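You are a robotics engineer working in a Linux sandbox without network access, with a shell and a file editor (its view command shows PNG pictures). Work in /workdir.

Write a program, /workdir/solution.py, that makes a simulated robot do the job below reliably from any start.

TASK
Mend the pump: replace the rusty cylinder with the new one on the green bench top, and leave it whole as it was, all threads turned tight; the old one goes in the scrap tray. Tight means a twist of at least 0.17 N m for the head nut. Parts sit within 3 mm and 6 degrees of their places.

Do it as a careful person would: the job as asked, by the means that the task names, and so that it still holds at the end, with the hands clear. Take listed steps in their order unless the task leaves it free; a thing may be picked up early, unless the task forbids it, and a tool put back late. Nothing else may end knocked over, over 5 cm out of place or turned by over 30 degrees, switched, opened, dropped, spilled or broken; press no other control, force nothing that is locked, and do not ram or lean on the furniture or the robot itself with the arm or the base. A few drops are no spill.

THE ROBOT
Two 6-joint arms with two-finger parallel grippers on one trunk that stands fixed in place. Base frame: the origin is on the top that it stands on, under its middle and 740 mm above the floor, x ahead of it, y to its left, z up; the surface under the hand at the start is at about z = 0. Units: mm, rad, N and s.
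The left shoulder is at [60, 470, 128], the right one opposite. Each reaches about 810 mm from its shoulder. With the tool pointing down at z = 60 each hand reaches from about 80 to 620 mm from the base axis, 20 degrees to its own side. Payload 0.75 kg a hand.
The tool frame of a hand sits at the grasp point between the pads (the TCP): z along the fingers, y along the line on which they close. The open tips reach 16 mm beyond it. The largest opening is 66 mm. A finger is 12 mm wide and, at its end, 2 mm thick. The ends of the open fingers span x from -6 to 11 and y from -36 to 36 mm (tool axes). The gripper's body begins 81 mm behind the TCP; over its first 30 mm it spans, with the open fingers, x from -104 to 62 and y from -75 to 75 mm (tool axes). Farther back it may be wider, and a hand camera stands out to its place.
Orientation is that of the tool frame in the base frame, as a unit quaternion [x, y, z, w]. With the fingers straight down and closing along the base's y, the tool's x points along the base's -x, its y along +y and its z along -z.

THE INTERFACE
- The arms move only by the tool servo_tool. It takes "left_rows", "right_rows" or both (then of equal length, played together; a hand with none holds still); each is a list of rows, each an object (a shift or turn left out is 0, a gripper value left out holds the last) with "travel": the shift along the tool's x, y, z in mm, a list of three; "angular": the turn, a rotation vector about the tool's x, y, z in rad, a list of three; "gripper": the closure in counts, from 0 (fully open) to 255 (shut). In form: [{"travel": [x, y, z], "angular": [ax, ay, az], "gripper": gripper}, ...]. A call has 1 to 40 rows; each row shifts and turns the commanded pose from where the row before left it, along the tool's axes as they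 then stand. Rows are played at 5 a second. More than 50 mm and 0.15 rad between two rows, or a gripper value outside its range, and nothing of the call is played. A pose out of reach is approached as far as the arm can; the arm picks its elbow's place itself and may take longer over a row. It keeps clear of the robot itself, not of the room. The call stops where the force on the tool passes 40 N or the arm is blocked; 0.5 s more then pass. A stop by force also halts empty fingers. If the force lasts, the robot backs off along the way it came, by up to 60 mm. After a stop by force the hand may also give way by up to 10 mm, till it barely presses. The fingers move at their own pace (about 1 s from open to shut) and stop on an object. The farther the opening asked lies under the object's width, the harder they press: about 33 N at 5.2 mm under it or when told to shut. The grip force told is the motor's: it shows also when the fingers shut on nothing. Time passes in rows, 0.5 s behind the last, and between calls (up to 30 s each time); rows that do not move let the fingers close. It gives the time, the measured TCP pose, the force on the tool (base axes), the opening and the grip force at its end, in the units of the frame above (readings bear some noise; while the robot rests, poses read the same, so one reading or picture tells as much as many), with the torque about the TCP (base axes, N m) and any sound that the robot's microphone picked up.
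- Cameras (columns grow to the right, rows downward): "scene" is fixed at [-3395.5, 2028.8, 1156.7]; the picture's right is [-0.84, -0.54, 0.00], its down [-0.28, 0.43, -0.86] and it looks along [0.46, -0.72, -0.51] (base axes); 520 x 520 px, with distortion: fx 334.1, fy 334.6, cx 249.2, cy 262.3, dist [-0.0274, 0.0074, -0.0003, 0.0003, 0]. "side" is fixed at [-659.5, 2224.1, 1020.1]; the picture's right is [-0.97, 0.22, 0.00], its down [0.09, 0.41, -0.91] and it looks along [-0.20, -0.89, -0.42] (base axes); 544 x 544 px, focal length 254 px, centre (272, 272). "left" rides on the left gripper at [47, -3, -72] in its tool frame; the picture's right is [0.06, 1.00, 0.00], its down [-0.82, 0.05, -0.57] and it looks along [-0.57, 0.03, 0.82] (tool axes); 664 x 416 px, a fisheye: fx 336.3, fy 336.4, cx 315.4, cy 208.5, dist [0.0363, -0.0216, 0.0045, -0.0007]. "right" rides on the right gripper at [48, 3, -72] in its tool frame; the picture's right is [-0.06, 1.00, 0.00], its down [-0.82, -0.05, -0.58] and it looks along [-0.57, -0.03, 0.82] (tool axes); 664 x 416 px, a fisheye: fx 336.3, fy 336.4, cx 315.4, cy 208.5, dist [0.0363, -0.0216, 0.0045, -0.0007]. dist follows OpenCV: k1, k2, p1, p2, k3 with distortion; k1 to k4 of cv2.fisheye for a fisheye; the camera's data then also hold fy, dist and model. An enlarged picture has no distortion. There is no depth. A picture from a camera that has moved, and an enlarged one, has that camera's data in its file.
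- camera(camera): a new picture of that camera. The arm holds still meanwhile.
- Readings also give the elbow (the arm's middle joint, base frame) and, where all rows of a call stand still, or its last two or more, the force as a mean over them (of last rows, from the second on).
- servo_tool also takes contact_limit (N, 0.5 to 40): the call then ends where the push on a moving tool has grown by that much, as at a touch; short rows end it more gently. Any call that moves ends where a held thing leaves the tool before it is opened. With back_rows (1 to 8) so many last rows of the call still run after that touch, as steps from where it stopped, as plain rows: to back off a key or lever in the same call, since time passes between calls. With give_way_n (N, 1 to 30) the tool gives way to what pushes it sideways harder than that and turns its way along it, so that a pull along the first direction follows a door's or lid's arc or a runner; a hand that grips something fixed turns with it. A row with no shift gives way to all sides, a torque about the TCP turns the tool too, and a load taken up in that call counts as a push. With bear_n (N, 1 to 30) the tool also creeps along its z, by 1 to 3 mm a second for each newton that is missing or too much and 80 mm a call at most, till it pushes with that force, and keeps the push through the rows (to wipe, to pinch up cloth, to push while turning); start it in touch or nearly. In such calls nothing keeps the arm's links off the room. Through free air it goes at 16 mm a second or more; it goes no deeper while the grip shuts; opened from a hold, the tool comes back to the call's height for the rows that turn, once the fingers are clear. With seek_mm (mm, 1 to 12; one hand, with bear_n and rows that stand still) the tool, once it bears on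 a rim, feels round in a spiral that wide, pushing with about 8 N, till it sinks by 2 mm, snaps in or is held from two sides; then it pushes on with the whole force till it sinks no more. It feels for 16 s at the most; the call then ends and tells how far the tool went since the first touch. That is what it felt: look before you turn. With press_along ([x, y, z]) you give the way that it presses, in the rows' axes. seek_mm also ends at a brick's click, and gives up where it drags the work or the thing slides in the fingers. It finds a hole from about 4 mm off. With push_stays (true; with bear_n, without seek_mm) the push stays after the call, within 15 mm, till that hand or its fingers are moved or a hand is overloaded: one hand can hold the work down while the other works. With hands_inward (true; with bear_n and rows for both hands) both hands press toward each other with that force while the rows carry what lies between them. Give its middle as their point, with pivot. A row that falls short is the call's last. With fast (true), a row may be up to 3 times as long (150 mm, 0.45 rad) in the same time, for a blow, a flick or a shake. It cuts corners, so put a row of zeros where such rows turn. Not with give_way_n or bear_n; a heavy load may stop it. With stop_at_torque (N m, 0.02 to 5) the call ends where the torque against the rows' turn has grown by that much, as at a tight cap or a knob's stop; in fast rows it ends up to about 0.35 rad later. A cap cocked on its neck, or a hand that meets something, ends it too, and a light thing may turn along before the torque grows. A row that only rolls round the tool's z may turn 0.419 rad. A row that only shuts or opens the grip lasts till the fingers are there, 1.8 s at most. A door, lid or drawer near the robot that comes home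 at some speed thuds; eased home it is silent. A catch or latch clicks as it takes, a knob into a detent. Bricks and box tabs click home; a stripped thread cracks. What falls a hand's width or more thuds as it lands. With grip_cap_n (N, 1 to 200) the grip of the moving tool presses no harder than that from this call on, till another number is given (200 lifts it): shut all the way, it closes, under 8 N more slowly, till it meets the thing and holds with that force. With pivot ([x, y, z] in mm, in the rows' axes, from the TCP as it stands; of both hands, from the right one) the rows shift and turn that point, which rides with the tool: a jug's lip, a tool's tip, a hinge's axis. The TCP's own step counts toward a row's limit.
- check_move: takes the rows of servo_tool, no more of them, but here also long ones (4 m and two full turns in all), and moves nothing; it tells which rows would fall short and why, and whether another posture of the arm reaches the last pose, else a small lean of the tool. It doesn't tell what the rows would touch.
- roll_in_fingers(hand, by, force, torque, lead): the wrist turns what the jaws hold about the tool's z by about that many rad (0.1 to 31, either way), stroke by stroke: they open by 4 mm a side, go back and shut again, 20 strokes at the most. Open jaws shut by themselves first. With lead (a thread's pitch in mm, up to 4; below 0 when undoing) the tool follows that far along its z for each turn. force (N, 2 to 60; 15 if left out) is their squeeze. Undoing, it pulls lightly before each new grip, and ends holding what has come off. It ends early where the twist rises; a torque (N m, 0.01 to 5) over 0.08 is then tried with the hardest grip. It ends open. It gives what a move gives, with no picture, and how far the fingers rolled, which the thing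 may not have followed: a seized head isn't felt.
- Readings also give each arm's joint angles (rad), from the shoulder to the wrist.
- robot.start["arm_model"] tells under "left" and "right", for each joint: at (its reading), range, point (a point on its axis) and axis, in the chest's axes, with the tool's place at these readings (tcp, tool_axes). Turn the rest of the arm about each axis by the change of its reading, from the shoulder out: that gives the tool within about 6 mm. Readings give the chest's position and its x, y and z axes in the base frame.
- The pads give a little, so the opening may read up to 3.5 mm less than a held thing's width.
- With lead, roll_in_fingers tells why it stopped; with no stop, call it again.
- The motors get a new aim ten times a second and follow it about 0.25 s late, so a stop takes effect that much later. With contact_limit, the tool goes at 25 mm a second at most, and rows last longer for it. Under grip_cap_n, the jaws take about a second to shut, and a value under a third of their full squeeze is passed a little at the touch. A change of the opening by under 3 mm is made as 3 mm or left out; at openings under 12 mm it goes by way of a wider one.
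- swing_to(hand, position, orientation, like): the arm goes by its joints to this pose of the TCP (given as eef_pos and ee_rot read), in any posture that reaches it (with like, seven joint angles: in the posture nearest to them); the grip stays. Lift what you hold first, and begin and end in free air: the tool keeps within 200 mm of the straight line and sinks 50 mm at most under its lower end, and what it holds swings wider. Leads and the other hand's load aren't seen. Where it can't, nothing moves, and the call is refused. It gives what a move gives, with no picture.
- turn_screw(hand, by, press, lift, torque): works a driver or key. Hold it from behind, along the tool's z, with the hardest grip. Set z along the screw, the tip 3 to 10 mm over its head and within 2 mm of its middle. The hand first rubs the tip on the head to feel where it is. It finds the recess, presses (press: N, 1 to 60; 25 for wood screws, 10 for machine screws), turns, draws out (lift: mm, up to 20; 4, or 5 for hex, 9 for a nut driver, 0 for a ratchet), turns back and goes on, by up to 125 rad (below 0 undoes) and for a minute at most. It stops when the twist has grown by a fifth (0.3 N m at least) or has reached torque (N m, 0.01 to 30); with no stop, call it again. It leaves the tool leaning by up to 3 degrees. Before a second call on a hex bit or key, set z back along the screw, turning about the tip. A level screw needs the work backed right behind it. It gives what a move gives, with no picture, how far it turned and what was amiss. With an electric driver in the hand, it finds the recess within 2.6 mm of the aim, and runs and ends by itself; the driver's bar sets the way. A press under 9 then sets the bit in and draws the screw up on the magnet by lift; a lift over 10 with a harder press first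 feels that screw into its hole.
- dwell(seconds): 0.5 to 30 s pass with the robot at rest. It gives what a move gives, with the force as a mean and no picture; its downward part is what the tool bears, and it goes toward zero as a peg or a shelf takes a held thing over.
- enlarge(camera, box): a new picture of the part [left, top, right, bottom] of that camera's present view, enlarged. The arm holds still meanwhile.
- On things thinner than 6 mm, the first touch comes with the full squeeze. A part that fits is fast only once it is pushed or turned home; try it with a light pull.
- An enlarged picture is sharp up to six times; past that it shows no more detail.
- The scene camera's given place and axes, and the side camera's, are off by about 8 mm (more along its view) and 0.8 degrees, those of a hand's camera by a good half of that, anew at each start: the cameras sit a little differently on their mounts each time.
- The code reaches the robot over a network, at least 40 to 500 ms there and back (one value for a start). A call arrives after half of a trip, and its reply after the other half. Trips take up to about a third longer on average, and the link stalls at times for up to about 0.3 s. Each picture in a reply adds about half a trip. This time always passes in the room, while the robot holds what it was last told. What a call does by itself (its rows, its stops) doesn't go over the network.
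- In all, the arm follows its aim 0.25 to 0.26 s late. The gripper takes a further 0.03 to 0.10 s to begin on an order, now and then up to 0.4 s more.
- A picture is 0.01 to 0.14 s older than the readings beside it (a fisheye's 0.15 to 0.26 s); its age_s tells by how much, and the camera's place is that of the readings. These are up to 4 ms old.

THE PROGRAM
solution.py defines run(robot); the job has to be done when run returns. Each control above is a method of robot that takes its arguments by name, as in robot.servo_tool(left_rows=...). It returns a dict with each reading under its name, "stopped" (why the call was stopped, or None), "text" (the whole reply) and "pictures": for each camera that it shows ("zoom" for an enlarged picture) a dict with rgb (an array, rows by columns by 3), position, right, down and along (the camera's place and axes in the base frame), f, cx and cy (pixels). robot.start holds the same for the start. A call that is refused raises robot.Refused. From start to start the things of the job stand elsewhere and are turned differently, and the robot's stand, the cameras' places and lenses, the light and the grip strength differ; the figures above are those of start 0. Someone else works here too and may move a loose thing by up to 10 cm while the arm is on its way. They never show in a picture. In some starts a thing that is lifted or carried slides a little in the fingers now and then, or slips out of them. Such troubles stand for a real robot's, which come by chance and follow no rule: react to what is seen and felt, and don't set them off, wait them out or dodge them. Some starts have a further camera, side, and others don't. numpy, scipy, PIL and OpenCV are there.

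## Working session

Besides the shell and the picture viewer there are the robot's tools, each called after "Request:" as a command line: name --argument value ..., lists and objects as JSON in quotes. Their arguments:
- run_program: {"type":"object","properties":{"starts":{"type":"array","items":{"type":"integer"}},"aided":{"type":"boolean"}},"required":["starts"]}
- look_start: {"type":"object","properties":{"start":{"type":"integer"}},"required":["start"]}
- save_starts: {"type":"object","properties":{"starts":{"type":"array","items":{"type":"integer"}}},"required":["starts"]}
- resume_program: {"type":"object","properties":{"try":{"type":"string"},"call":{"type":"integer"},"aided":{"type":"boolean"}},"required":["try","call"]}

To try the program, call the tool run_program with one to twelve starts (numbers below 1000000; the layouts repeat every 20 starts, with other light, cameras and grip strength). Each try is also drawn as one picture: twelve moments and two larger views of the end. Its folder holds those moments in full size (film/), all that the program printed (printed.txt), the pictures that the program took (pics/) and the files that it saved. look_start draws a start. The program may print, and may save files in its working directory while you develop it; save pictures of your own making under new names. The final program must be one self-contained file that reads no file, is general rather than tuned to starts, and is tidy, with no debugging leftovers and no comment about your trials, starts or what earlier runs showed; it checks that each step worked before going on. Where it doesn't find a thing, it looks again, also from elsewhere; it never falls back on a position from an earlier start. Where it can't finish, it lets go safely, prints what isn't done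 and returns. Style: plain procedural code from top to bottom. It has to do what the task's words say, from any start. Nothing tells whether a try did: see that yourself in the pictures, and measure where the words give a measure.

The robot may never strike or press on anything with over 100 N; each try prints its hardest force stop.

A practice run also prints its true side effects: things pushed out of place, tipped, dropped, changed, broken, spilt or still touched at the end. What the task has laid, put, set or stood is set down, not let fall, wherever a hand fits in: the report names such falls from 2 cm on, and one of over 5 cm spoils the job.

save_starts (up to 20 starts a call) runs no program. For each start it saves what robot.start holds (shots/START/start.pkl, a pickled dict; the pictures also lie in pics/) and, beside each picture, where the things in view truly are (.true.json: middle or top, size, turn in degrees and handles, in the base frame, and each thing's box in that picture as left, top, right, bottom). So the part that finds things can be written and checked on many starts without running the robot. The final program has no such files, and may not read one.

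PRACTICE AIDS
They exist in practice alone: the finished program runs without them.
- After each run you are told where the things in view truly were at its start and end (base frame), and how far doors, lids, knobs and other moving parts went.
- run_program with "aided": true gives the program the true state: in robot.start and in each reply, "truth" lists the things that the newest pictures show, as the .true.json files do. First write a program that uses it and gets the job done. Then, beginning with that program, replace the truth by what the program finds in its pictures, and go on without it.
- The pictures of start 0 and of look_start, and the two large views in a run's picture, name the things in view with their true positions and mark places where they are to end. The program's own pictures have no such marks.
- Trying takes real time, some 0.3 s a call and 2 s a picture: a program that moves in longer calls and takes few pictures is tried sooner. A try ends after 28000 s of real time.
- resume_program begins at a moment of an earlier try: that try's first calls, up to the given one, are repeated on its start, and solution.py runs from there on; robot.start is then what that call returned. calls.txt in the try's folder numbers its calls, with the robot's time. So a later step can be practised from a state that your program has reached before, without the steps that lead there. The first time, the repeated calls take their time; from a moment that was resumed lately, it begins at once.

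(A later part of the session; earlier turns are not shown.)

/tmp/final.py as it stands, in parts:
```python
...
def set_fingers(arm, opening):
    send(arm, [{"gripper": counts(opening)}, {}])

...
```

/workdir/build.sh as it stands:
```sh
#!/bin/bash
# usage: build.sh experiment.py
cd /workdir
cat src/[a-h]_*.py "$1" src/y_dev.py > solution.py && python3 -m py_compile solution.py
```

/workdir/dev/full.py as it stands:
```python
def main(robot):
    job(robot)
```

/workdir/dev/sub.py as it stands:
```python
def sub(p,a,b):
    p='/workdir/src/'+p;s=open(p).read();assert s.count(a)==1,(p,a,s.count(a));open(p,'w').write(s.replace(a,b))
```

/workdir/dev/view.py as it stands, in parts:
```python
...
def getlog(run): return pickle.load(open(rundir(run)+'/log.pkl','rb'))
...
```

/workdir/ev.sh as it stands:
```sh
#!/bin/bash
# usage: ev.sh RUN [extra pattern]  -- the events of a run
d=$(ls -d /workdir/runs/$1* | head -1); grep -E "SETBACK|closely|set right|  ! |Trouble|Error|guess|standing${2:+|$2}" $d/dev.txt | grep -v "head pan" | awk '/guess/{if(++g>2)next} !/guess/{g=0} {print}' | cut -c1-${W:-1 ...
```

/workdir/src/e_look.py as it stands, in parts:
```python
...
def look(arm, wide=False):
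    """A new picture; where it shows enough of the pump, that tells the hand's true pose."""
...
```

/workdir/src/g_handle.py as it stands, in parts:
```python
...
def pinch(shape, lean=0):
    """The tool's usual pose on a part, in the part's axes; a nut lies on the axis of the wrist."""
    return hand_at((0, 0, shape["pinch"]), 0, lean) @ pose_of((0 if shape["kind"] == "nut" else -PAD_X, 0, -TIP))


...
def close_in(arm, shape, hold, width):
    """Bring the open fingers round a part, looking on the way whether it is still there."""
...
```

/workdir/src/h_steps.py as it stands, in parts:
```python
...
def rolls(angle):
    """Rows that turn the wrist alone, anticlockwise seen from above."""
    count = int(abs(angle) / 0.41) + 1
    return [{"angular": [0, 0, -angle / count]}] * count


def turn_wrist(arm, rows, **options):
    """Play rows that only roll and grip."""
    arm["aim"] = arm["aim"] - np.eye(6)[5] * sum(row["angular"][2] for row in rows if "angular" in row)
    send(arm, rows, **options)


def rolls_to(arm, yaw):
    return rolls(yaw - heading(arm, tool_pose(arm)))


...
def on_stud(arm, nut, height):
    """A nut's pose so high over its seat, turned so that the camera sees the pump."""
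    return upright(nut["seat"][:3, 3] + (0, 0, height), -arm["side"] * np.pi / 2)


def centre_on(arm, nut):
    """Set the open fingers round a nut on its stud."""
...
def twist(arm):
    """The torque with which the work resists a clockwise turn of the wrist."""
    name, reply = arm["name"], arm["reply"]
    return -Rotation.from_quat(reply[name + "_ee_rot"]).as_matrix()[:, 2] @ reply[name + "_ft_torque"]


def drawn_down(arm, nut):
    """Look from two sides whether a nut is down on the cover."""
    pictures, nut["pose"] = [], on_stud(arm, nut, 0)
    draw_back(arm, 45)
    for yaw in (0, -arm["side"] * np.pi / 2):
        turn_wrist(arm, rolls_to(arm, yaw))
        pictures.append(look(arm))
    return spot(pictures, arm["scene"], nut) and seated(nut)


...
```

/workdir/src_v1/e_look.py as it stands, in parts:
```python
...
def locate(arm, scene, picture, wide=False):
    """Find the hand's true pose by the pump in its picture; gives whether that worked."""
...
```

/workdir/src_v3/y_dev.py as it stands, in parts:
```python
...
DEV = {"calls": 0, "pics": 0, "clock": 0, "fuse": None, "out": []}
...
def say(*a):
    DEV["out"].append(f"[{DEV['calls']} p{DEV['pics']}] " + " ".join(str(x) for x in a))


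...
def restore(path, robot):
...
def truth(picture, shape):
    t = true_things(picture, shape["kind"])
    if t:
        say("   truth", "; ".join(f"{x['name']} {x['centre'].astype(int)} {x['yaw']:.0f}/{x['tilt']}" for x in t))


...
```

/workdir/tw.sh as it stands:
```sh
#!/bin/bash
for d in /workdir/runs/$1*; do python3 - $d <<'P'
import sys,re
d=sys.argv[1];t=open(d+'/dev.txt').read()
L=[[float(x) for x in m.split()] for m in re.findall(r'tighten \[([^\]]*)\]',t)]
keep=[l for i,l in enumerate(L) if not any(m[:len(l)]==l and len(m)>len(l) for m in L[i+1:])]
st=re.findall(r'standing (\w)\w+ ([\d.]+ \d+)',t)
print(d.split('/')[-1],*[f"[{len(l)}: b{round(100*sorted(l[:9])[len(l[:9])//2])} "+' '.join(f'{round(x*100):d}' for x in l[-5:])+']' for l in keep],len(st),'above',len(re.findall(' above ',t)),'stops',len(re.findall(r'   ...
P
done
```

```bash
cd /workdir; cut -c1-330 $(ls -d runs/045*)/dev.txt
```

```text
[2 p1]    spot left 0.96 54 nut [0.2 0.3 0.5] [-0. -0. -0.] at [ 39.2  95.3 184.5]
[4 p2]    spot left 0.95 53 nut [ 0.  -0.2  0. ] [ 0. -0. -0.] at [ 39.2  95.2 184.5]
[8 p2] close in nut [-0.1  0.8 -0.2] [-0.   0.2  0.2]
[11 p3]    truth head nut [-39  95 194] 37/0; head nut [ 39  95 194] -109/0
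[21 p3] free ccw -1.12:1 -1.06:1 -1.00:-3 -0.94:-0 -0.87:-6 -0.82:1
[42 p3] ccw -0.81:-21 -0.77:-21 -0.74:-22 -0.71:-23 -0.68:-22 -0.64:-17 -0.62:-16 -0.59:-15 -0.55:-16 -0.53:-15 -0.49:-13 -0.47:-15 -0.44:-16 -0.41:-15 -0.37:-13 -0.34:-10 -0.31:-14 -0.28:-12 -0.25:-11 -0.22:-11
[56 p3] ccw -0.07:-6 0.08:-8 0.23:-7 0.38:-4 0.53:-3 0.68:-9 0.83:-6 0.98:-7 1.13:-7 1.28:-2 1.43:-7 1.58:-7 1.73:-6 1.88:-2
[62 p5]    spot left 0.94 105 nut [0.5 0.  0.5] [-0.  0. -0.] at [ 39.5  95.  184.5]
[62 p5] True
[64 p6]    spot left 0.91 51 nut [0.6 0.6 1.1] [-0. -0. -0.] at [-38.4  95.6 185.1]
[66 p7]    spot left 0.91 51 nut [-0.2  0.1  0.1] [-0. -0.  0.] at [-38.5  95.7 185.3]
[71 p7] close in nut [0.4 0.4 0.9] [ 0.  -0.2  0. ]
[74 p8]    truth head nut [-39  95 194] 37/0; head nut [ 39  95 194] 45/0
[84 p8] free ccw -0.91:-3 -0.85:1 -0.79:-5 -0.72:0 -0.66:-3 -0.60:2
[105 p8] ccw -0.58:-21 -0.56:-19 -0.53:-26 -0.50:-22 -0.46:-22 -0.44:-18 -0.41:-15 -0.37:-15 -0.35:-16 -0.31:-13 -0.28:-12 -0.25:-13 -0.23:-14 -0.18:-9 -0.16:-12 -0.13:-4 -0.10:-9 -0.07:-13 -0.04:-11 -0.01:-11
[119 p8] ccw 0.13:-9 0.29:-5 0.44:-8 0.59:-5 0.73:-4 0.89:-5 1.04:-4 1.19:-2 1.34:-4 1.49:-5 1.64:-6 1.79:-3 1.94:-4 2.09:-4
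[125 p10]    spot left 0.95 106 nut [0.2 0.  0.2] [-0. -0. -0.] at [-38.8  95.  184.2]
[125 p10] True
```

```bash
cd /workdir; grep -n "CHECKPOINT fit_nuts" runs/040_start113/dev.txt; grep "tighten" runs/040_start113/dev.txt | cut -c1-250; cat > dev/nutcurve.py <<'E'
def main(robot):
    arms = DEV["arms"] = restore("/workdir/runs/040_start113/ck_fit_nuts.pkl", robot)
    arm = arms[0]
    def sweep(name, step, n):
        out = []
        for _ in range(n):
            turn_wrist(arm, rolls(step))
            out.append(f"{arm['joints'][5]:.2f}:{twist(arm) * 100:.0f}")
        say(name, *out)
    nut = arm["scene"]["nut", 1, 1]
    nut["pose"] = on_stud(arm, nut, 0)
    close_in(arm, nut, pinch(nut), nut["width"])
    nut["pose"] = on_stud(arm, nut, 0)
    centre_on(arm, nut)
    turn_wrist(arm, rolls_to(arm, -0.6))
    sweep("free ccw", 0.06, 6)
    for name, step, n in (("ccw", 0.03, 8), ("cw", -0.04, 30), ("ccw", 0.04, 24)):
        set_fingers(arm, 0)
        sweep(name, step, n)
        set_fingers(arm, 40)
        truth(look(arm), nut)
    say(drawn_down(arm, nut))
E
./build.sh dev/nutcurve.py
```

```text
200:[519 p100] CHECKPOINT fit_nuts
[378 p82] tighten [ 0.05 -0.01  0.04  0.05  0.03  0.03  0.04  0.05  0.03  0.05  0.02  0.03  0.03] 22.9
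[389 p82] tighten [ 0.05 -0.01  0.04  0.05  0.03  0.03  0.04  0.05  0.03  0.05  0.02  0.03  0.03  0.02  0.01  0.05  0.02  0.05  0.06  0.1   0.15] 22.8
[482 p96] tighten [0.04 0.03 0.06 0.01 0.05 0.04 0.03 0.03 0.03 0.07 0.   0.05 0.08] 23.9
[502 p96] tighten [0.04 0.03 0.06 0.01 0.05 0.04 0.03 0.03 0.03 0.07 0.   0.05 0.08 0.05 0.09 0.08 0.07 0.09 0.09 0.15 0.12 0.13 0.13 0.19 0.22 0.23 0.26 0.23 0.29 0.33] 23.6
[516 p99] tighten [ 0.05 -0.01  0.04  0.05  0.03  0.03  0.04  0.05  0.03  0.05  0.02  0.03  0.03  0.02  0.01  0.05  0.02  0.05  0.06  0.1   0.15  0.48] 23.3
```

Request:
resume_program --try "040_start113" --call 519 --aided true

```text
start 113: the program ran to its end; ended at 1037 s after 97 calls; force stops 0; side effects: none; picture: runs/046_start113/film.png
truly, at the start (base frame, mm): cylinder middle [54.0, -264.0, 25.0], turned -119.0 degrees; valve plate middle [175.0, 25.0, 154.0], turned -90.0 degrees; head gasket middle [175.0, 25.0, 160.0], turned -90.0 degrees; head cover middle [175.0, 25.0, 176.0], turned -90.0 degrees; cylinder middle [175.0, -165.0, 125.0], turned -90.0 degrees; head gasket middle [175.0, -165.0, 160.0], turned -90.0 degrees; head cover middle [175.0, -165.0, 175.0], turned -90.0 degrees; copper pipe middle [175.0, -70.0, 203.0], turned -90.0 degrees; head nut middle [136.0, 25.0, 194.0], turned -90.0 degrees; head nut middle [214.0, 25.0, 194.0], turned -90.0 degrees; head nut middle [136.0, -165.0, 194.0], turned -90.0 degrees; head nut middle [214.0, -165.0, 194.0], turned -90.0 degrees; rusty cylinder middle [175.0, 25.0, 125.0], turned -90.0 degrees; pump scrap top [135.0, 202.0, 4.0], turned -121.0 degrees; leaflet middle [375.0, -423.0, 133.0], turned -91.0 degrees; chip shield middle [200.0, 640.0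, 29.0], turned 0.0 degrees
truly, at the end (base frame, mm): cylinder middle [175.0, 25.0, 125.0], turned 133.0 degrees; valve plate middle [174.0, 25.0, 154.0], turned -90.0 degrees; head gasket middle [176.0, 24.0, 160.0], turned -90.0 degrees; head cover middle [176.0, 25.0, 175.0], turned -90.0 degrees; cylinder middle [175.0, -165.0, 125.0], turned -90.0 degrees; valve plate middle [175.0, -165.0, 154.0], turned -90.0 degrees; head gasket middle [175.0, -165.0, 160.0], turned -90.0 degrees; head cover middle [175.0, -165.0, 175.0], turned -90.0 degrees; copper pipe middle [174.0, -165.0, 189.0], turned -180.0 degrees; head nut middle [136.0, 25.0, 194.0], turned -16.0 degrees; head nut middle [214.0, 25.0, 194.0], turned -8.0 degrees; head nut middle [136.0, -165.0, 194.0], turned -90.0 degrees; head nut middle [214.0, -165.0, 194.0], turned -90.0 degrees; rusty cylinder middle [135.0, 202.0, 29.0], turned -90.0 degrees; pump scrap top [135.0, 202.0, 4.0], turned -121.0 degrees; leaflet middle [375.0, -423.0, 133.0], turned -91.0 degrees
```

```bash
cd /workdir; cut -c1-380 $(ls -d runs/046*)/dev.txt
```

```text
[2 p1]    spot left 1.00 56 nut [0.2 0.2 0.7] [-0. -0. -0.] at [ 39.2  95.2 184.7]
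[4 p2]    spot left 0.98 55 nut [-0.   0.1 -0.4] [-0. -0. -0.] at [ 39.2  95.3 184.4]
[8 p2] close in nut [ 0.6  1.3 -2.1] [ 0.4 -0.1 -0. ]
[11 p3]    truth head nut [-39  95 194] -16/0; head nut [ 39  95 194] -10/0
[21 p3] free ccw 0.70:-1 0.76:-4 0.82:-6 0.88:-4 0.94:0 1.01:4
[30 p3] ccw 1.02:-18 1.05:-22 1.07:-26 1.11:-28 1.13:-22 1.17:-23 1.20:-25 1.23:-23
[32 p4]    truth head nut [-39  95 194] -16/0; head nut [ 39  95 194] -1/0
[63 p4] cw 1.23:26 1.19:26 1.16:31 1.12:34 1.08:34 1.04:31 1.00:35 0.96:38 0.92:37 0.88:40 0.84:43 0.81:46 0.76:46 0.73:51 0.69:50 0.65:46 0.60:40 0.56:45 0.52:40 0.46:6 0.43:22 0.39:20 0.35:24 0.31:29 0.28:30 0.24:43 0.20:40 0.16:48 0.11:26 0.08:45
[65 p5]    truth head nut [-39  95 194] -16/0; head nut [ 39  95 194] -28/0
[90 p5] ccw 0.07:-19 0.11:-26 0.14:-33 0.18:-30 0.22:-37 0.26:-41 0.30:-33 0.34:-42 0.38:-42 0.42:-41 0.46:-37 0.50:-39 0.54:-33 0.58:-35 0.63:-22 0.66:-35 0.71:-14 0.75:-15 0.79:-17 0.83:-25 0.87:-33 0.90:-27 0.94:-30 0.99:-28
[92 p6]    truth head nut [-39  95 194] -16/0; head nut [ 39  95 194] -8/0
[95 p7]    locate left 0.54 97 [0. 0. 0.] [0. 0. 0.]
[97 p8]    spot left 0.94 105 nut [0.4 0.1 0.3] [-0.  0.  0.] at [ 39.4  95.1 184.3]
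[97 p8] True
```

```bash
cd /workdir; sed -i 's/\["nut", 1, 1\]/["nut", 1, -1]/; s/(("ccw", 0.03, 8), ("cw", -0.04, 30), ("ccw", 0.04, 24))/(("ccw", 0.03, 6), ("cw", -0.04, 16), ("ccw", 0.04, 12))/' dev/nutcurve.py; ./build.sh dev/nutcurve.py; cd dev; python3 - <<'E'
from view import *
L=getlog('040_start113')
for d in L:
    if d['kind']=='call' and 503<=d['call']<=519 and d['name']=='servo_tool':
        r=d['reply'];print(d['call'],len(d['args']['left_rows']),r['left_eef_pos'],r['left_joint angles'][-1],r['left_ft_force'],r['left_ft_torque'],r['left_grip_width'],r['left_finger_force'])
    if d.get('truth') and d['kind']=='locate' and d['call']>385:
        t=d['truth'];t=t if isinstance(t,list) else t['things']
        print('   ',d['call'],[(x['centre'],x['yaw']) for x in t if 'nut' in x['name'] and x['centre'][1]>0 and x['centre'][0]<170]) if d['call']<395 or d['call']>500 else 0
E
```

```text
    392 [([136.0, 25.0, 194.0], -14.0)]
503 2 [218.2, 26.2, 204.1] -0.421 [1.2, -4.1, 1.0] [0.04, 0.01, 0.07] 38.7 0.0
504 8 [217.5, 26.9, 253.3] -0.419 [-3.5, 10.3, -7.1] [-0.21, -0.04, -0.02] 38.7 0.1
    505 [([136.0, 25.0, 194.0], -14.0)]
506 9 [139.9, 24.4, 283.7] -0.157 [1.8, -10.8, 6.3] [0.24, 0.15, -0.03] 35.8 0.0
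    507 [([136.0, 25.0, 194.0], -14.0)]
508 7 [141.8, 26.1, 234.3] -0.161 [0.2, -7.4, 2.2] [0.07, -0.02, 0.03] 35.8 0.0
    509 [([136.0, 25.0, 194.0], -14.0)]
510 7 [141.5, 25.5, 208.1] -0.159 [0.0, 0.5, -0.7] [-0.01, -0.09, -0.02] 35.8 0.1
511 4 [141.3, 26.5, 208.6] -0.161 [-0.5, 7.0, -5.7] [-0.24, 0.0, -0.03] 35.8 0.0
512 4 [141.2, 26.4, 209.6] -0.161 [0.9, -5.3, 2.1] [0.21, -0.01, 0.0] 35.8 0.1
513 5 [141.1, 25.8, 205.7] -0.161 [1.7, -6.6, 4.4] [0.26, 0.1, -0.03] 35.8 0.1
514 8 [140.8, 26.1, 204.0] 2.925 [1.5, -8.5, 4.2] [0.23, 0.08, 0.01] 35.8 0.1
515 2 [140.9, 26.2, 203.9] 2.936 [1.0, -6.8, 2.6] [0.18, -0.15, 0.01] 23.3 33.2
516 1 [140.9, 26.2, 203.9] 2.902 [-1.1, -1.4, -0.4] [-0.15, -0.1, 0.47] 23.3 32.7
517 2 [140.9, 26.4, 204.0] 2.869 [0.2, 0.2, -1.5] [-0.23, -0.02, -0.03] 38.3 0.1
518 8 [140.6, 27.0, 247.7] 2.869 [-0.7, 3.7, -3.1] [-0.1, -0.06, 0.02] 38.3 0.1
    519 [([136.0, 25.0, 194.0], -16.0)]
    522 [([136.0, 25.0, 194.0], -16.0)]
    524 [([136.0, 25.0, 194.0], -16.0)]
    533 [([136.0, 25.0, 194.0], -16.0)]
    538 [([136.0, 25.0, 194.0], -16.0)]
    540 [([136.0, 25.0, 194.0], -16.0)]
    542 [([136.0, 25.0, 194.0], -16.0)]
    544 [([136.0, 25.0, 194.0], -16.0)]
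    547 [([136.0, 25.0, 194.0], -16.0)]
    549 [([136.0, 25.0, 194.0], -16.0)]
    554 [([136.0, 25.0, 194.0], -16.0)]
    556 [([136.0, 25.0, 194.0], -16.0)]
```

Request:
resume_program --try "040_start113" --call 519 --aided true

```text
start 113: the program ran to its end; ended at 1017 s after 70 calls; force stops 0; side effects: none; picture: runs/047_start113/film.png
truly, at the start (base frame, mm): cylinder middle [54.0, -264.0, 25.0], turned -119.0 degrees; valve plate middle [175.0, 25.0, 154.0], turned -90.0 degrees; head gasket middle [175.0, 25.0, 160.0], turned -90.0 degrees; head cover middle [175.0, 25.0, 176.0], turned -90.0 degrees; cylinder middle [175.0, -165.0, 125.0], turned -90.0 degrees; head gasket middle [175.0, -165.0, 160.0], turned -90.0 degrees; head cover middle [175.0, -165.0, 175.0], turned -90.0 degrees; copper pipe middle [175.0, -70.0, 203.0], turned -90.0 degrees; head nut middle [136.0, 25.0, 194.0], turned -90.0 degrees; head nut middle [214.0, 25.0, 194.0], turned -90.0 degrees; head nut middle [136.0, -165.0, 194.0], turned -90.0 degrees; head nut middle [214.0, -165.0, 194.0], turned -90.0 degrees; rusty cylinder middle [175.0, 25.0, 125.0], turned -90.0 degrees; pump scrap top [135.0, 202.0, 4.0], turned -121.0 degrees; leaflet middle [375.0, -423.0, 133.0], turned -91.0 degrees; chip shield middle [200.0, 640.0, 29.0], turned 0.0 degrees
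truly, at the end (base frame, mm): cylinder middle [175.0, 25.0, 125.0], turned 133.0 degrees; valve plate middle [174.0, 25.0, 154.0], turned -90.0 degrees; head gasket middle [176.0, 24.0, 160.0], turned -90.0 degrees; head cover middle [176.0, 25.0, 175.0], turned -90.0 degrees; cylinder middle [175.0, -165.0, 125.0], turned -90.0 degrees; valve plate middle [175.0, -165.0, 154.0], turned -90.0 degrees; head gasket middle [175.0, -165.0, 160.0], turned -90.0 degrees; head cover middle [175.0, -165.0, 175.0], turned -90.0 degrees; copper pipe middle [174.0, -165.0, 189.0], turned -180.0 degrees; head nut middle [136.0, 25.0, 194.0], turned -20.0 degrees; head nut middle [214.0, 25.0, 194.0], turned -10.0 degrees; head nut middle [136.0, -165.0, 194.0], turned -90.0 degrees; head nut middle [214.0, -165.0, 194.0], turned -90.0 degrees; rusty cylinder middle [135.0, 202.0, 29.0], turned -90.0 degrees; pump scrap top [135.0, 202.0, 4.0], turned -121.0 degrees; leaflet middle [375.0, -423.0, 133.0], turned -91.0 degrees
```

```bash
cd /workdir; cut -c1-380 $(ls -d runs/047*)/dev.txt
```

```text
[2 p1]    spot left 0.86 48 nut [0.3 0.4 1.3] [-0. -0. -0.] at [-38.7  95.4 185.3]
[4 p2]    spot left 0.93 52 nut [-0.2  0.2 -0.2] [-0. -0.  0.] at [-38.9  95.6 185.1]
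[9 p2] close in nut [ 0.6 -0.1 -0.4] [ 0.2  0.  -0.2]
[12 p3]    truth head nut [-39  95 194] -16/0; head nut [ 39  95 194] -10/0
[22 p3] free ccw 0.87:-2 0.92:1 0.98:-3 1.04:0 1.11:-4 1.17:0
[29 p3] ccw 1.17:-26 1.20:-36 1.23:-31 1.26:-34 1.29:-33 1.33:-26
[31 p4]    truth head nut [-39  95 194] -7/0; head nut [ 39  95 194] -10/0
[48 p4] cw 1.33:18 1.29:27 1.26:31 1.22:38 1.18:39 1.14:40 1.11:37 1.07:41 1.02:48 0.98:53 0.95:53 0.91:47 0.87:45 0.82:44 0.79:40 0.74:43
[50 p5]    truth head nut [-39  95 194] -24/0; head nut [ 39  95 194] -10/0
[63 p5] ccw 0.73:-22 0.77:-23 0.81:-12 0.86:-10 0.90:-11 0.94:-16 0.97:-22 1.01:-28 1.04:-29 1.08:-38 1.12:-44 1.16:-40
[65 p6]    truth head nut [-39  95 194] -20/0; head nut [ 39  95 194] -10/0
[70 p8]    locate left 0.44 220 [0. 0. 0.] [0. 0. 0.]
[70 p8]    spot left 0.87 97 nut [-0.1  0.1  0.7] [-0. -0. -0.] at [-39.1  95.1 184.7]
[70 p8] True
```

```bash
cd /workdir; ./build.sh dev/full.py
```

```text
(no output)
```

Request:
run_program --starts '[128,129,130,131,132,133]' --aided true

```text
start 128: the program ran to its end; ended at 1085 s after 537 calls; force stops 0; side effects: none; picture: runs/048_start128/film.png
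truly, at the start (base frame, mm): cylinder middle [206.0, -213.0, 25.0], turned 109.0 degrees; valve plate middle [175.0, 125.0, 154.0], turned -90.0 degrees; head gasket middle [175.0, 125.0, 160.0], turned -90.0 degrees; head cover middle [175.0, 125.0, 176.0], turned -90.0 degrees; cylinder middle [175.0, -65.0, 125.0], turned -90.0 degrees; valve plate middle [175.0, -65.0, 154.0], turned -90.0 degrees; head gasket middle [175.0, -65.0, 160.0], turned -90.0 degrees; head cover middle [175.0, -65.0, 175.0], turned -90.0 degrees; copper pipe middle [175.0, 30.0, 203.0], turned -90.0 degrees; head nut middle [136.0, 125.0, 194.0], turned -90.0 degrees; head nut middle [214.0, 125.0, 194.0], turned -90.0 degrees; head nut middle [214.0, -65.0, 194.0], turned -90.0 degrees; rusty cylinder middle [175.0, 125.0, 125.0], turned -90.0 degrees; pump scrap top [300.0, 250.0, 4.0], turned -70.0 degrees; scrap tray middle [300.0, 250.0, 13.0], turned -70.0 degrees; leaflet middle [400.0, -229.0, 133.0], turned -90.0 degrees
truly, at the end (base frame, mm): cylinder middle [174.0, 125.0, 125.0], turned 84.0 degrees; valve plate middle [175.0, 124.0, 154.0], turned -90.0 degrees; head gasket middle [176.0, 124.0, 160.0], turned -90.0 degrees; head cover middle [176.0, 124.0, 175.0], turned -90.0 degrees; cylinder middle [175.0, -65.0, 125.0], turned -90.0 degrees; valve plate middle [175.0, -65.0, 154.0], turned -90.0 degrees; head gasket middle [175.0, -65.0, 160.0], turned -90.0 degrees; head cover middle [175.0, -65.0, 175.0], turned -90.0 degrees; copper pipe middle [176.0, 30.0, 203.0], turned -90.0 degrees; head nut middle [136.0, 125.0, 194.0], turned 47.0 degrees; head nut middle [214.0, 125.0, 194.0], turned 45.0 degrees; head nut middle [136.0, -65.0, 194.0], turned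 -90.0 degrees; head nut middle [214.0, -65.0, 194.0], turned -90.0 degrees; rusty cylinder middle [300.0, 248.0, 29.0], turned -90.0 degrees; pump scrap top [300.0, 250.0, 4.0], turned -70.0 degrees; leaflet middle [400.0, -229.0, 133.0], turned -90.0 degrees
The pump is mended.

start 129: the program ran to its end; ended at 1224 s after 629 calls; force stops 0; side effects: none; picture: runs/048_start129/film.png
truly, at the start (base frame, mm): cylinder middle [30.0, -242.0, 25.0], turned 57.0 degrees; head gasket middle [175.0, 125.0, 160.0], turned -90.0 degrees; head cover middle [175.0, 125.0, 176.0], turned -90.0 degrees; cylinder middle [175.0, -65.0, 125.0], turned -90.0 degrees; valve plate middle [175.0, -65.0, 154.0], turned -90.0 degrees; head gasket middle [175.0, -65.0, 160.0], turned -90.0 degrees; head cover middle [175.0, -65.0, 175.0], turned -90.0 degrees; copper pipe middle [175.0, 30.0, 203.0], turned -90.0 degrees; head nut middle [136.0, 125.0, 194.0], turned -90.0 degrees; head nut middle [214.0, 125.0, 194.0], turned -90.0 degrees; head nut middle [136.0, -65.0, 194.0], turned -90.0 degrees; head nut middle [214.0, -65.0, 194.0], turned -90.0 degrees; rusty cylinder middle [175.0, 125.0, 125.0], turned -90.0 degrees; pump scrap top [291.0, 281.0, 4.0], turned -70.0 degrees; scrap tray middle [291.0, 281.0, 13.0], turned -70.0 degrees; leaflet middle [377.0, -193.0, 133.0], turned -88.0 degrees
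truly, at the end (base frame, mm): cylinder middle [175.0, 125.0, 125.0], turned 60.0 degrees; valve plate middle [175.0, 125.0, 154.0], turned -90.0 degrees; head gasket middle [175.0, 124.0, 160.0], turned -90.0 degrees; head cover middle [175.0, 124.0, 175.0], turned -90.0 degrees; cylinder middle [175.0, -65.0, 125.0], turned -90.0 degrees; valve plate middle [175.0, -65.0, 154.0], turned -90.0 degrees; head gasket middle [175.0, -65.0, 160.0], turned -90.0 degrees; head cover middle [175.0, -65.0, 175.0], turned -90.0 degrees; copper pipe middle [175.0, 30.0, 203.0], turned -90.0 degrees; head nut middle [136.0, 125.0, 194.0], turned -82.0 degrees; head nut middle [136.0, -65.0, 194.0], turned -90.0 degrees; head nut middle [214.0, -65.0, 194.0], turned -90.0 degrees; rusty cylinder middle [292.0, 280.0, 29.0], turned -90.0 degrees; pump scrap top [292.0, 281.0, 4.0], turned -70.0 degrees; leaflet middle [377.0, -193.0, 133.0], turned -88.0 degrees; scrap tray middle [292.0, 281.0, 13.0], turned -70.0 degrees
Setback: the nut slipped out of the fingers.
Setback: the nut is not where it was.
The pump is mended.

start 130: the program ran to its end; ended at 1029 s after 551 calls; force stops 0; side effects: none; picture: runs/048_start130/film.png
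truly, at the start (base frame, mm): cylinder middle [96.0, -288.0, 25.0], turned 46.0 degrees; valve plate middle [125.0, 75.0, 154.0], turned -90.0 degrees; head gasket middle [125.0, 75.0, 160.0], turned -90.0 degrees; head cover middle [125.0, 75.0, 176.0], turned -90.0 degrees; head gasket middle [125.0, -115.0, 160.0], turned -90.0 degrees; head cover middle [125.0, -115.0, 175.0], turned -90.0 degrees; copper pipe middle [125.0, -20.0, 203.0], turned -90.0 degrees; head nut middle [164.0, 75.0, 194.0], turned -90.0 degrees; head nut middle [86.0, -115.0, 194.0], turned -90.0 degrees; head nut middle [164.0, -115.0, 194.0], turned -90.0 degrees; rusty cylinder middle [125.0, 75.0, 125.0], turned -90.0 degrees; pump scrap top [108.0, 280.0, 4.0], turned -118.0 degrees; leaflet middle [349.0, -303.0, 133.0], turned -90.0 degrees; chip shield middle [150.0, 690.0, 29.0], turned 0.0 degrees; scrap tray middle [108.0, 280.0, 13.0], turned -118.0 degrees
truly, at the end (base frame, mm): cylinder middle [125.0, 75.0, 125.0], turned 125.0 degrees; valve plate middle [124.0, 75.0, 154.0], turned -90.0 degrees; head gasket middle [126.0, 75.0, 160.0], turned -90.0 degrees; head cover middle [125.0, 75.0, 175.0], turned -90.0 degrees; cylinder middle [125.0, -115.0, 125.0], turned -90.0 degrees; valve plate middle [125.0, -115.0, 154.0], turned -90.0 degrees; head gasket middle [125.0, -115.0, 160.0], turned -90.0 degrees; head cover middle [125.0, -115.0, 175.0], turned -90.0 degrees; copper pipe middle [126.0, -20.0, 203.0], turned -90.0 degrees; head nut middle [86.0, 75.0, 194.0], turned -7.0 degrees; head nut middle [164.0, 75.0, 194.0], turned 128.0 degrees; head nut middle [86.0, -115.0, 194.0], turned -90.0 degrees; head nut middle [164.0, -115.0, 194.0], turned -90.0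 degrees; rusty cylinder middle [105.0, 279.0, 29.0], turned -90.0 degrees; pump scrap top [108.0, 280.0, 4.0], turned -118.0 degrees; leaflet middle [349.0, -303.0, 133.0], turned -90.0 degrees
The pump is mended.

start 131: the program ran to its end; ended at 1180 s after 542 calls; force stops 0; side effects: none; picture: runs/048_start131/film.png
truly, at the start (base frame, mm): cylinder middle [153.0, -361.0, 25.0], turned -144.0 degrees; valve plate middle [125.0, 25.0, 154.0], turned -90.0 degrees; head cover middle [125.0, 25.0, 176.0], turned -90.0 degrees; cylinder middle [125.0, -165.0, 125.0], turned -90.0 degrees; valve plate middle [125.0, -165.0, 154.0], turned -90.0 degrees; head gasket middle [125.0, -165.0, 160.0], turned -90.0 degrees; head cover middle [125.0, -165.0, 175.0], turned -90.0 degrees; copper pipe middle [125.0, -70.0, 203.0], turned -90.0 degrees; head nut middle [164.0, 25.0, 194.0], turned -90.0 degrees; head nut middle [86.0, -165.0, 194.0], turned -90.0 degrees; head nut middle [164.0, -165.0, 194.0], turned -90.0 degrees; rusty cylinder middle [125.0, 25.0, 125.0], turned -90.0 degrees; pump scrap top [36.0, 189.0, 4.0], turned -60.0 degrees; leaflet middle [330.0, -401.0, 133.0], turned -91.0 degrees; chip shield middle [150.0, 640.0, 29.0], turned 0.0 degrees; collet block middle [150.0, 690.0, 9.0], turned -90.0 degrees
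truly, at the end (base frame, mm): cylinder middle [125.0, 26.0, 125.0], turned -34.0 degrees; valve plate middle [124.0, 25.0, 154.0], turned -90.0 degrees; head gasket middle [126.0, 26.0, 160.0], turned -90.0 degrees; head cover middle [126.0, 25.0, 175.0], turned -90.0 degrees; cylinder middle [125.0, -165.0, 125.0], turned -90.0 degrees; valve plate middle [125.0, -165.0, 154.0], turned -90.0 degrees; head gasket middle [125.0, -165.0, 160.0], turned -90.0 degrees; head cover middle [125.0, -165.0, 175.0], turned -90.0 degrees; copper pipe middle [125.0, -69.0, 203.0], turned -90.0 degrees; head nut middle [86.0, 25.0, 194.0], turned -9.0 degrees; head nut middle [164.0, 25.0, 194.0], turned 44.0 degrees; head nut middle [86.0, -165.0, 194.0], turned -90.0 degrees; head nut middle [164.0, -165.0, 194.0], turned -90.0 degrees; rusty cylinder middle [33.0, 189.0, 29.0], turned -45.0 degrees; pump scrap top [36.0, 189.0, 4.0], turned -60.0 degrees; leaflet middle [330.0, -401.0, 133.0], turned -91.0 degrees
The pump is mended.

start 132: the program ran to its end; ended at 1175 s after 538 calls; force stops 0; side effects: none; picture: runs/048_start132/film.png
truly, at the start (base frame, mm): cylinder middle [128.0, -305.0, 25.0], turned -133.0 degrees; valve plate middle [175.0, 125.0, 154.0], turned -90.0 degrees; head gasket middle [175.0, 125.0, 160.0], turned -90.0 degrees; head cover middle [175.0, 125.0, 176.0], turned -90.0 degrees; cylinder middle [175.0, -65.0, 125.0], turned -90.0 degrees; valve plate middle [175.0, -65.0, 154.0], turned -90.0 degrees; head gasket middle [175.0, -65.0, 160.0], turned -90.0 degrees; head cover middle [175.0, -65.0, 175.0], turned -90.0 degrees; copper pipe middle [175.0, 30.0, 203.0], turned -90.0 degrees; head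 nut middle [136.0, 125.0, 194.0], turned -90.0 degrees; head nut middle [214.0, 125.0, 194.0], turned -90.0 degrees; head nut middle [136.0, -65.0, 194.0], turned -90.0 degrees; head nut middle [214.0, -65.0, 194.0], turned -90.0 degrees; rusty cylinder middle [175.0, 125.0, 125.0], turned -90.0 degrees; pump scrap top [307.0, 260.0, 4.0], turned -106.0 degrees; scrap tray middle [307.0, 260.0, 13.0], turned -106.0 degrees
truly, at the end (base frame, mm): cylinder middle [176.0, 125.0, 125.0], turned 36.0 degrees; valve plate middle [175.0, 125.0, 154.0], turned -90.0 degrees; head gasket middle [175.0, 124.0, 160.0], turned -90.0 degrees; head cover middle [175.0, 124.0, 175.0], turned -90.0 degrees; cylinder middle [175.0, -65.0, 125.0], turned -90.0 degrees; valve plate middle [175.0, -65.0, 154.0], turned -90.0 degrees; head gasket middle [175.0, -65.0, 160.0], turned -90.0 degrees; head cover middle [175.0, -65.0, 175.0], turned -90.0 degrees; copper pipe middle [175.0, 30.0, 203.0], turned -90.0 degrees; head nut middle [136.0, 125.0, 194.0], turned 5.0 degrees; head nut middle [214.0, 125.0, 194.0], turned 84.0 degrees; head nut middle [136.0, -65.0, 194.0], turned -90.0 degrees; head nut middle [214.0, -65.0, 194.0], turned -90.0 degrees; rusty cylinder middle [308.0, 259.0, 29.0], turned -90.0 degrees; pump scrap top [307.0, 260.0, 4.0], turned -106.0 degrees; leaflet middle [371.0, -169.0, 133.0], turned -87.0 degrees
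The pump is mended.

start 133: the program ran to its end; ended at 1122 s after 598 calls; force stops 0; side effects: none; picture: runs/048_start133/film.png
truly, at the start (base frame, mm): cylinder middle [54.0, -264.0, 25.0], turned -119.0 degrees; valve plate middle [175.0, 25.0, 154.0], turned -90.0 degrees; head gasket middle [175.0, 25.0, 160.0], turned -90.0 degrees; head cover middle [175.0, 25.0, 176.0], turned -90.0 degrees; head gasket middle [175.0, -165.0, 160.0], turned -90.0 degrees; head cover middle [175.0, -165.0, 175.0], turned -90.0 degrees; copper pipe middle [175.0, -70.0, 203.0], turned -90.0 degrees; head nut middle [136.0, 25.0, 194.0], turned -90.0 degrees; head nut middle [214.0, 25.0, 194.0], turned -90.0 degrees; head nut middle [136.0, -165.0, 194.0], turned -90.0 degrees; head nut middle [214.0, -165.0, 194.0], turned -90.0 degrees; rusty cylinder middle [175.0, 25.0, 125.0], turned -90.0 degrees; pump scrap top [135.0, 202.0, 4.0], turned -121.0 degrees; leaflet middle [375.0, -423.0, 133.0], turned -91.0 degrees; chip shield middle [200.0, 640.0, 29.0], turned 0.0 degrees; collet block middle [200.0, 690.0, 9.0], turned -90.0 degrees
truly, at the end (base frame, mm): cylinder middle [174.0, 25.0, 125.0], turned -133.0 degrees; valve plate middle [174.0, 26.0, 154.0], turned -90.0 degrees; head gasket middle [174.0, 26.0, 160.0], turned -90.0 degrees; head cover middle [176.0, 25.0, 175.0], turned -90.0 degrees; cylinder middle [175.0, -165.0, 125.0], turned -90.0 degrees; valve plate middle [175.0, -165.0, 154.0], turned -90.0 degrees; head gasket middle [175.0, -165.0, 160.0], turned -90.0 degrees; head cover middle [175.0, -165.0, 175.0], turned -90.0 degrees; copper pipe middle [176.0, -69.0, 203.0], turned -90.0 degrees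; head nut middle [136.0, 25.0, 194.0], turned -17.0 degrees; head nut middle [214.0, 25.0, 194.0], turned 51.0 degrees; head nut middle [136.0, -165.0, 194.0], turned -90.0 degrees; head nut middle [214.0, -165.0, 194.0], turned -90.0 degrees; rusty cylinder middle [135.0, 203.0, 29.0], turned -90.0 degrees; pump scrap top [135.0, 202.0, 4.0], turned -121.0 degrees; leaflet middle [375.0, -423.0, 133.0], turned -91.0 degrees
Setback: the gasket slipped out of the fingers.
The pump is mended.
```

```bash
cd /workdir; ./tw.sh 048; for r in 048_start129 048_start133; do echo == $r; W=150 ./ev.sh $r | grep -v guess; done; grep -A4 "tighten" runs/048_start129/dev.txt | grep "spot\|truth" | cut -c1-140; cd dev; python3 - <<'E'
from view import *
L=getlog('048_start129');n=[d for d in L if d['kind']=='end'][0]['pics']
for d in L:
    if d['kind']=='locate' and d['pic']>n-2:
        t=d['truth'];t=t if isinstance(t,list) else t['things']
        print(d['pic'],[(x['centre'],x['yaw']) for x in t if 'nut' in x['name']])
import os;os.system(f'python3 view.py 048_start129 a.png 2 1 raw {n-1} {n}')
E
```

```text
048_start128 [21: b4 20 27 26 30 34] [19: b4 7 11 15 38 40] 2 above 6 stops 0
048_start129 [25: b5 24 27 28 32 35] [21: b4 9 13 13 38 31] 2 above 7 stops 1
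048_start130 [17: b11 23 20 22 41 49] [28: b4 13 8 17 43 62] 2 above 6 stops 0
048_start131 [24: b5 27 32 27 31 36] [23: b3 9 12 13 35 29] 2 above 6 stops 0
048_start132 [24: b8 28 22 24 46 47] [24: b5 31 16 15 29 44] 2 above 6 stops 0
048_start133 [25: b3 22 27 27 31 32] [22: b4 3 8 14 16 48] 2 above 7 stops 2
== 048_start129
[36 p16]   standing tray 0.79 1074 [117. 251.  12.] 1
[36 p16]   standing cylinder 0.79 456 [-145. -272.   25.] 0
[294 p75]   ! servo_tool stopped in row 11 (left hand): the held thing left the tool; the commanded pose is now the measured one ['heard: thud']
[294 p75] SETBACK fit_nuts the nut slipped out of the fingers
[316 p82] closely nut 3 0.57 0.35 [186.  87.  12.] 78
[319 p82] set right nut left width 22.6 pick -25.0 set -52.0 tilt 78.0 to 0.0 [220. 370.   0.] fails 0.0
[321 p83] SETBACK fit_nuts the nut is not where it was
[345 p90] closely nut 3 0.69 0.46 [187.  90.  14.] 65
[348 p90] set right nut left width 22.6 pick -20.0 set -45.0 tilt 65.0 to 0.0 [175. 370.   0.] fails 0.0
== 048_start133
[36 p16]   standing tray 0.79 645 [-40. 272.  12.] 1
[36 p16]   standing cylinder 0.85 636 [-121. -194.   25.] 0
[147 p35]   ! servo_tool stopped in row 10 (left hand): the held thing left the tool; the commanded pose is now the measured one []
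[147 p35] SETBACK strip_head the gasket slipped out of the fingers
[155 p37]   ! check_move  ['left hand would fall short: row 11 (row 11: the arm is stretched; short by 4.0 mm and 0.035 rad; another posture of the ar
[170 p42] closely cover 3 0.83 0.54 [  1.  95. 173.] 0
[459 p107]    spot left 0.88 98 nut [ 1.   0.3 -1.1] [-0. -0. -0.] at [-38.   95.3 182.9]
[462 p108]    spot left 1.00 56 nut [ 0.9 -0.3 -0. ] [ 0.  0. -0.] at [174.8 144.6   0.6]
[464 p109]    spot left 1.00 56 nut [-0.3 -0.5 -0.5] [ 0.  0. -0.] at [174.4 144.1   0.1]
[554 p119]    spot left 0.56 63 nut [ 1.5  0.6 -2.3] [ 0. -0.  0.] at [ 40.5  95.6 181.7]
[556 p120]    spot left 0.93 52 nut [-0.9  0.   1.3] [-0. -0. -0.] at [-38.9  95.3 184.2]
[571 p123]    spot left 0.83 93 nut [ 0.1 -0.   0. ] [-0. -0. -0.] at [-38.9  95.  184. ]
[574 p124]    spot right 0.76 60 pipe [-1.5 -0.1 -1.1] [-0.1  0.   0.1] at [ -2.1 -95.3 208.9]
[576 p125]    spot right 0.90 64 pipe [6.8 0.1 0.7] [ 0.  0. -0.] at [  4.7 -95.2 209.6]
139 [([136.0, 125.0, 194.0], -82.0), ([214.0, 125.0, 194.0], -6.0), ([136.0, -65.0, 194.0], -90.0), ([214.0, -65.0, 194.0], -90.0)]
140 [([136.0, 125.0, 194.0], -82.0), ([214.0, 125.0, 194.0], -6.0), ([136.0, -65.0, 194.0], -90.0), ([214.0, -65.0, 194.0], -90.0)]
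```

View /workdir/v/a.png

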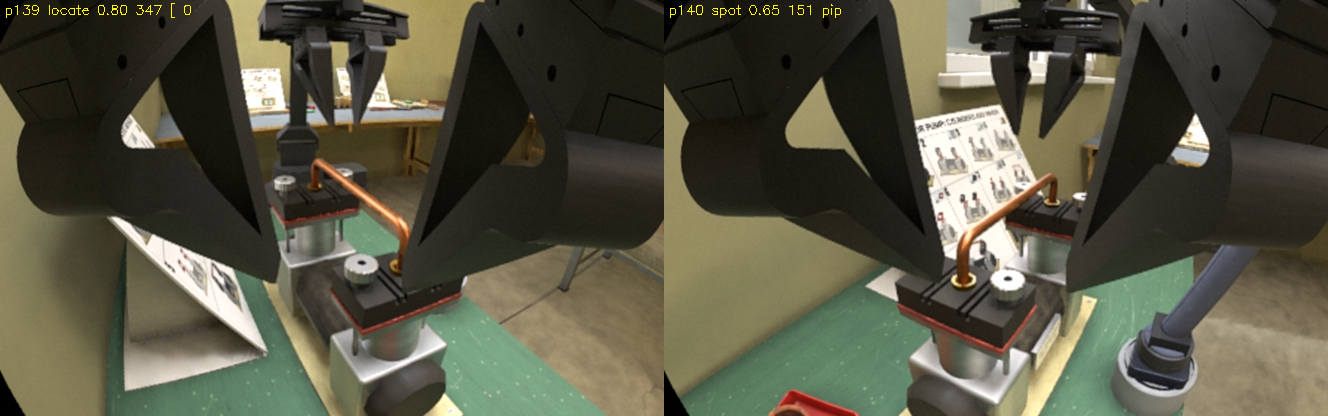

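```bash
cd /workdir; for d in runs/048_*; do python3 - $d <<'E'
import sys,re
t=open(sys.argv[1]+'/dev.txt').read()
out=[]
for m in re.finditer(r'tighten [^\n]*(?:\n [^\n]*)*\n((?:\[\d+ p\d+\] +locate[^\n]*\n)*)\[\d+ p\d+\] +spot left ([\d.]+ \d+) nut (\[[^\]]*\])',t):
    out.append(' '.join(re.findall(r'left ([\d.]+ \d+)',m[1]))+' > '+m[2]+' '+m[3])
print(sys.argv[1][-3:],' | '.join(out))
E
done; grep -h "spot left.*pipe" runs/04[0-48]*/dev.txt | sed 's/.*spot left//' | awk '{printf "%s/%s ",$1,$2}'
```

```text
128  > 0.92 103 [ 0.4  0.2 -0.1] |  > 0.94 105 [0.2 0.1 0.1] |  > 0.94 105 [ 0.1  0.2 -0.1]
129 0.35 183 > 0.88 98 [ 1.   0.3 -1.1] | 0.54 90 0.61 215 > 0.56 63 [ 1.5  0.6 -2.3] |  > 0.83 93 [ 0.1 -0.   0. ]
130  > 0.81 91 [ 1.2  0.5 -0.7] |  > 0.81 91 [ 0.3  0.2 -0.3] |  > 0.79 89 [0.1 0.3 0.1]
131  > 0.92 103 [ 0.3  0.4 -0.3] |  > 0.96 107 [0.2 0.4 0. ] |  > 0.86 96 [ 0.   0.4 -0.1]
132  > 0.86 96 [ 1.   0.2 -0.5] |  > 0.86 96 [0.4 0.1 0.3] |  > 0.89 100 [ 0.3  0.  -0.1]
133  > 0.86 96 [ 0.4  0.2 -0.1] | 0.60 211 > 0.90 101 [ 0.7  0.  -1. ] |  > 0.88 99 [0.1 0.2 0. ]
0.71/172 0.78/180 0.64/150 0.74/181 0.64/154 0.70/164 0.78/190 0.70/170 0.74/175 0.63/149 0.82/199 0.70/169 0.74/180 0.71/173 0.65/144 0.70/165 0.74/180 0.65/151 0.71/175 0.71/167 0.72/176 0.80/187 
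```

```bash
cd /workdir/dev; export OMP_NUM_THREADS=1; python3 view.py 048_start129 a.png 2 1 106 107 118 119
```

```text
(no output)
```

View /workdir/v/a.png

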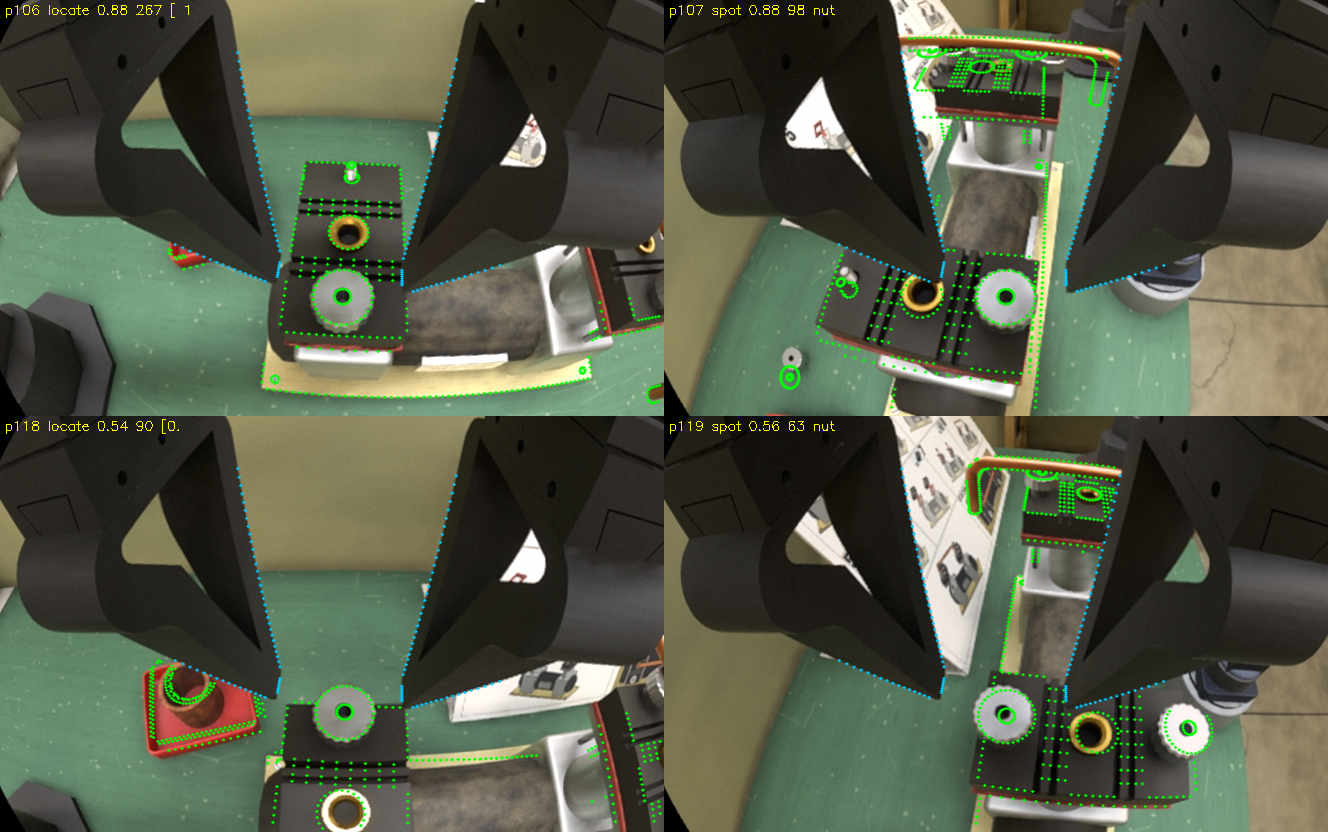

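```bash
cd /workdir/dev; python3 - <<'E'
from sub import sub
sub('h_steps.py','''    for yaw in (0, -arm["side"] * np.pi / 2):
        turn_wrist(arm, rolls_to(arm, yaw))
''','''    for yaw in (0.9, 2.2):
        turn_wrist(arm, [*rolls_to(arm, -arm["side"] * yaw), {}, {}])
''')
E
cd ..; ./build.sh dev/full.py; cat > nc.sh <<'F'
#!/bin/bash
for d in /workdir/runs/$1*; do python3 - $d <<'E'
import sys,re
t=open(sys.argv[1]+'/dev.txt').read()
out=[]
for m in re.finditer(r'tighten [^\n]*(?:\n [^\n]*)*\n((?:\[\d+ p\d+\] +locate[^\n]*\n)*)\[\d+ p\d+\] +spot left ([\d.]+ \d+) nut (\[[^\]]*\])',t):
    out.append(' '.join(re.findall(r'left ([\d.]+ \d+)',m[1]))+' > '+m[2]+' '+m[3])
print(sys.argv[1][-3:],' | '.join(out))
E
done
F
chmod +x nc.sh
```

```text
(no output)
```

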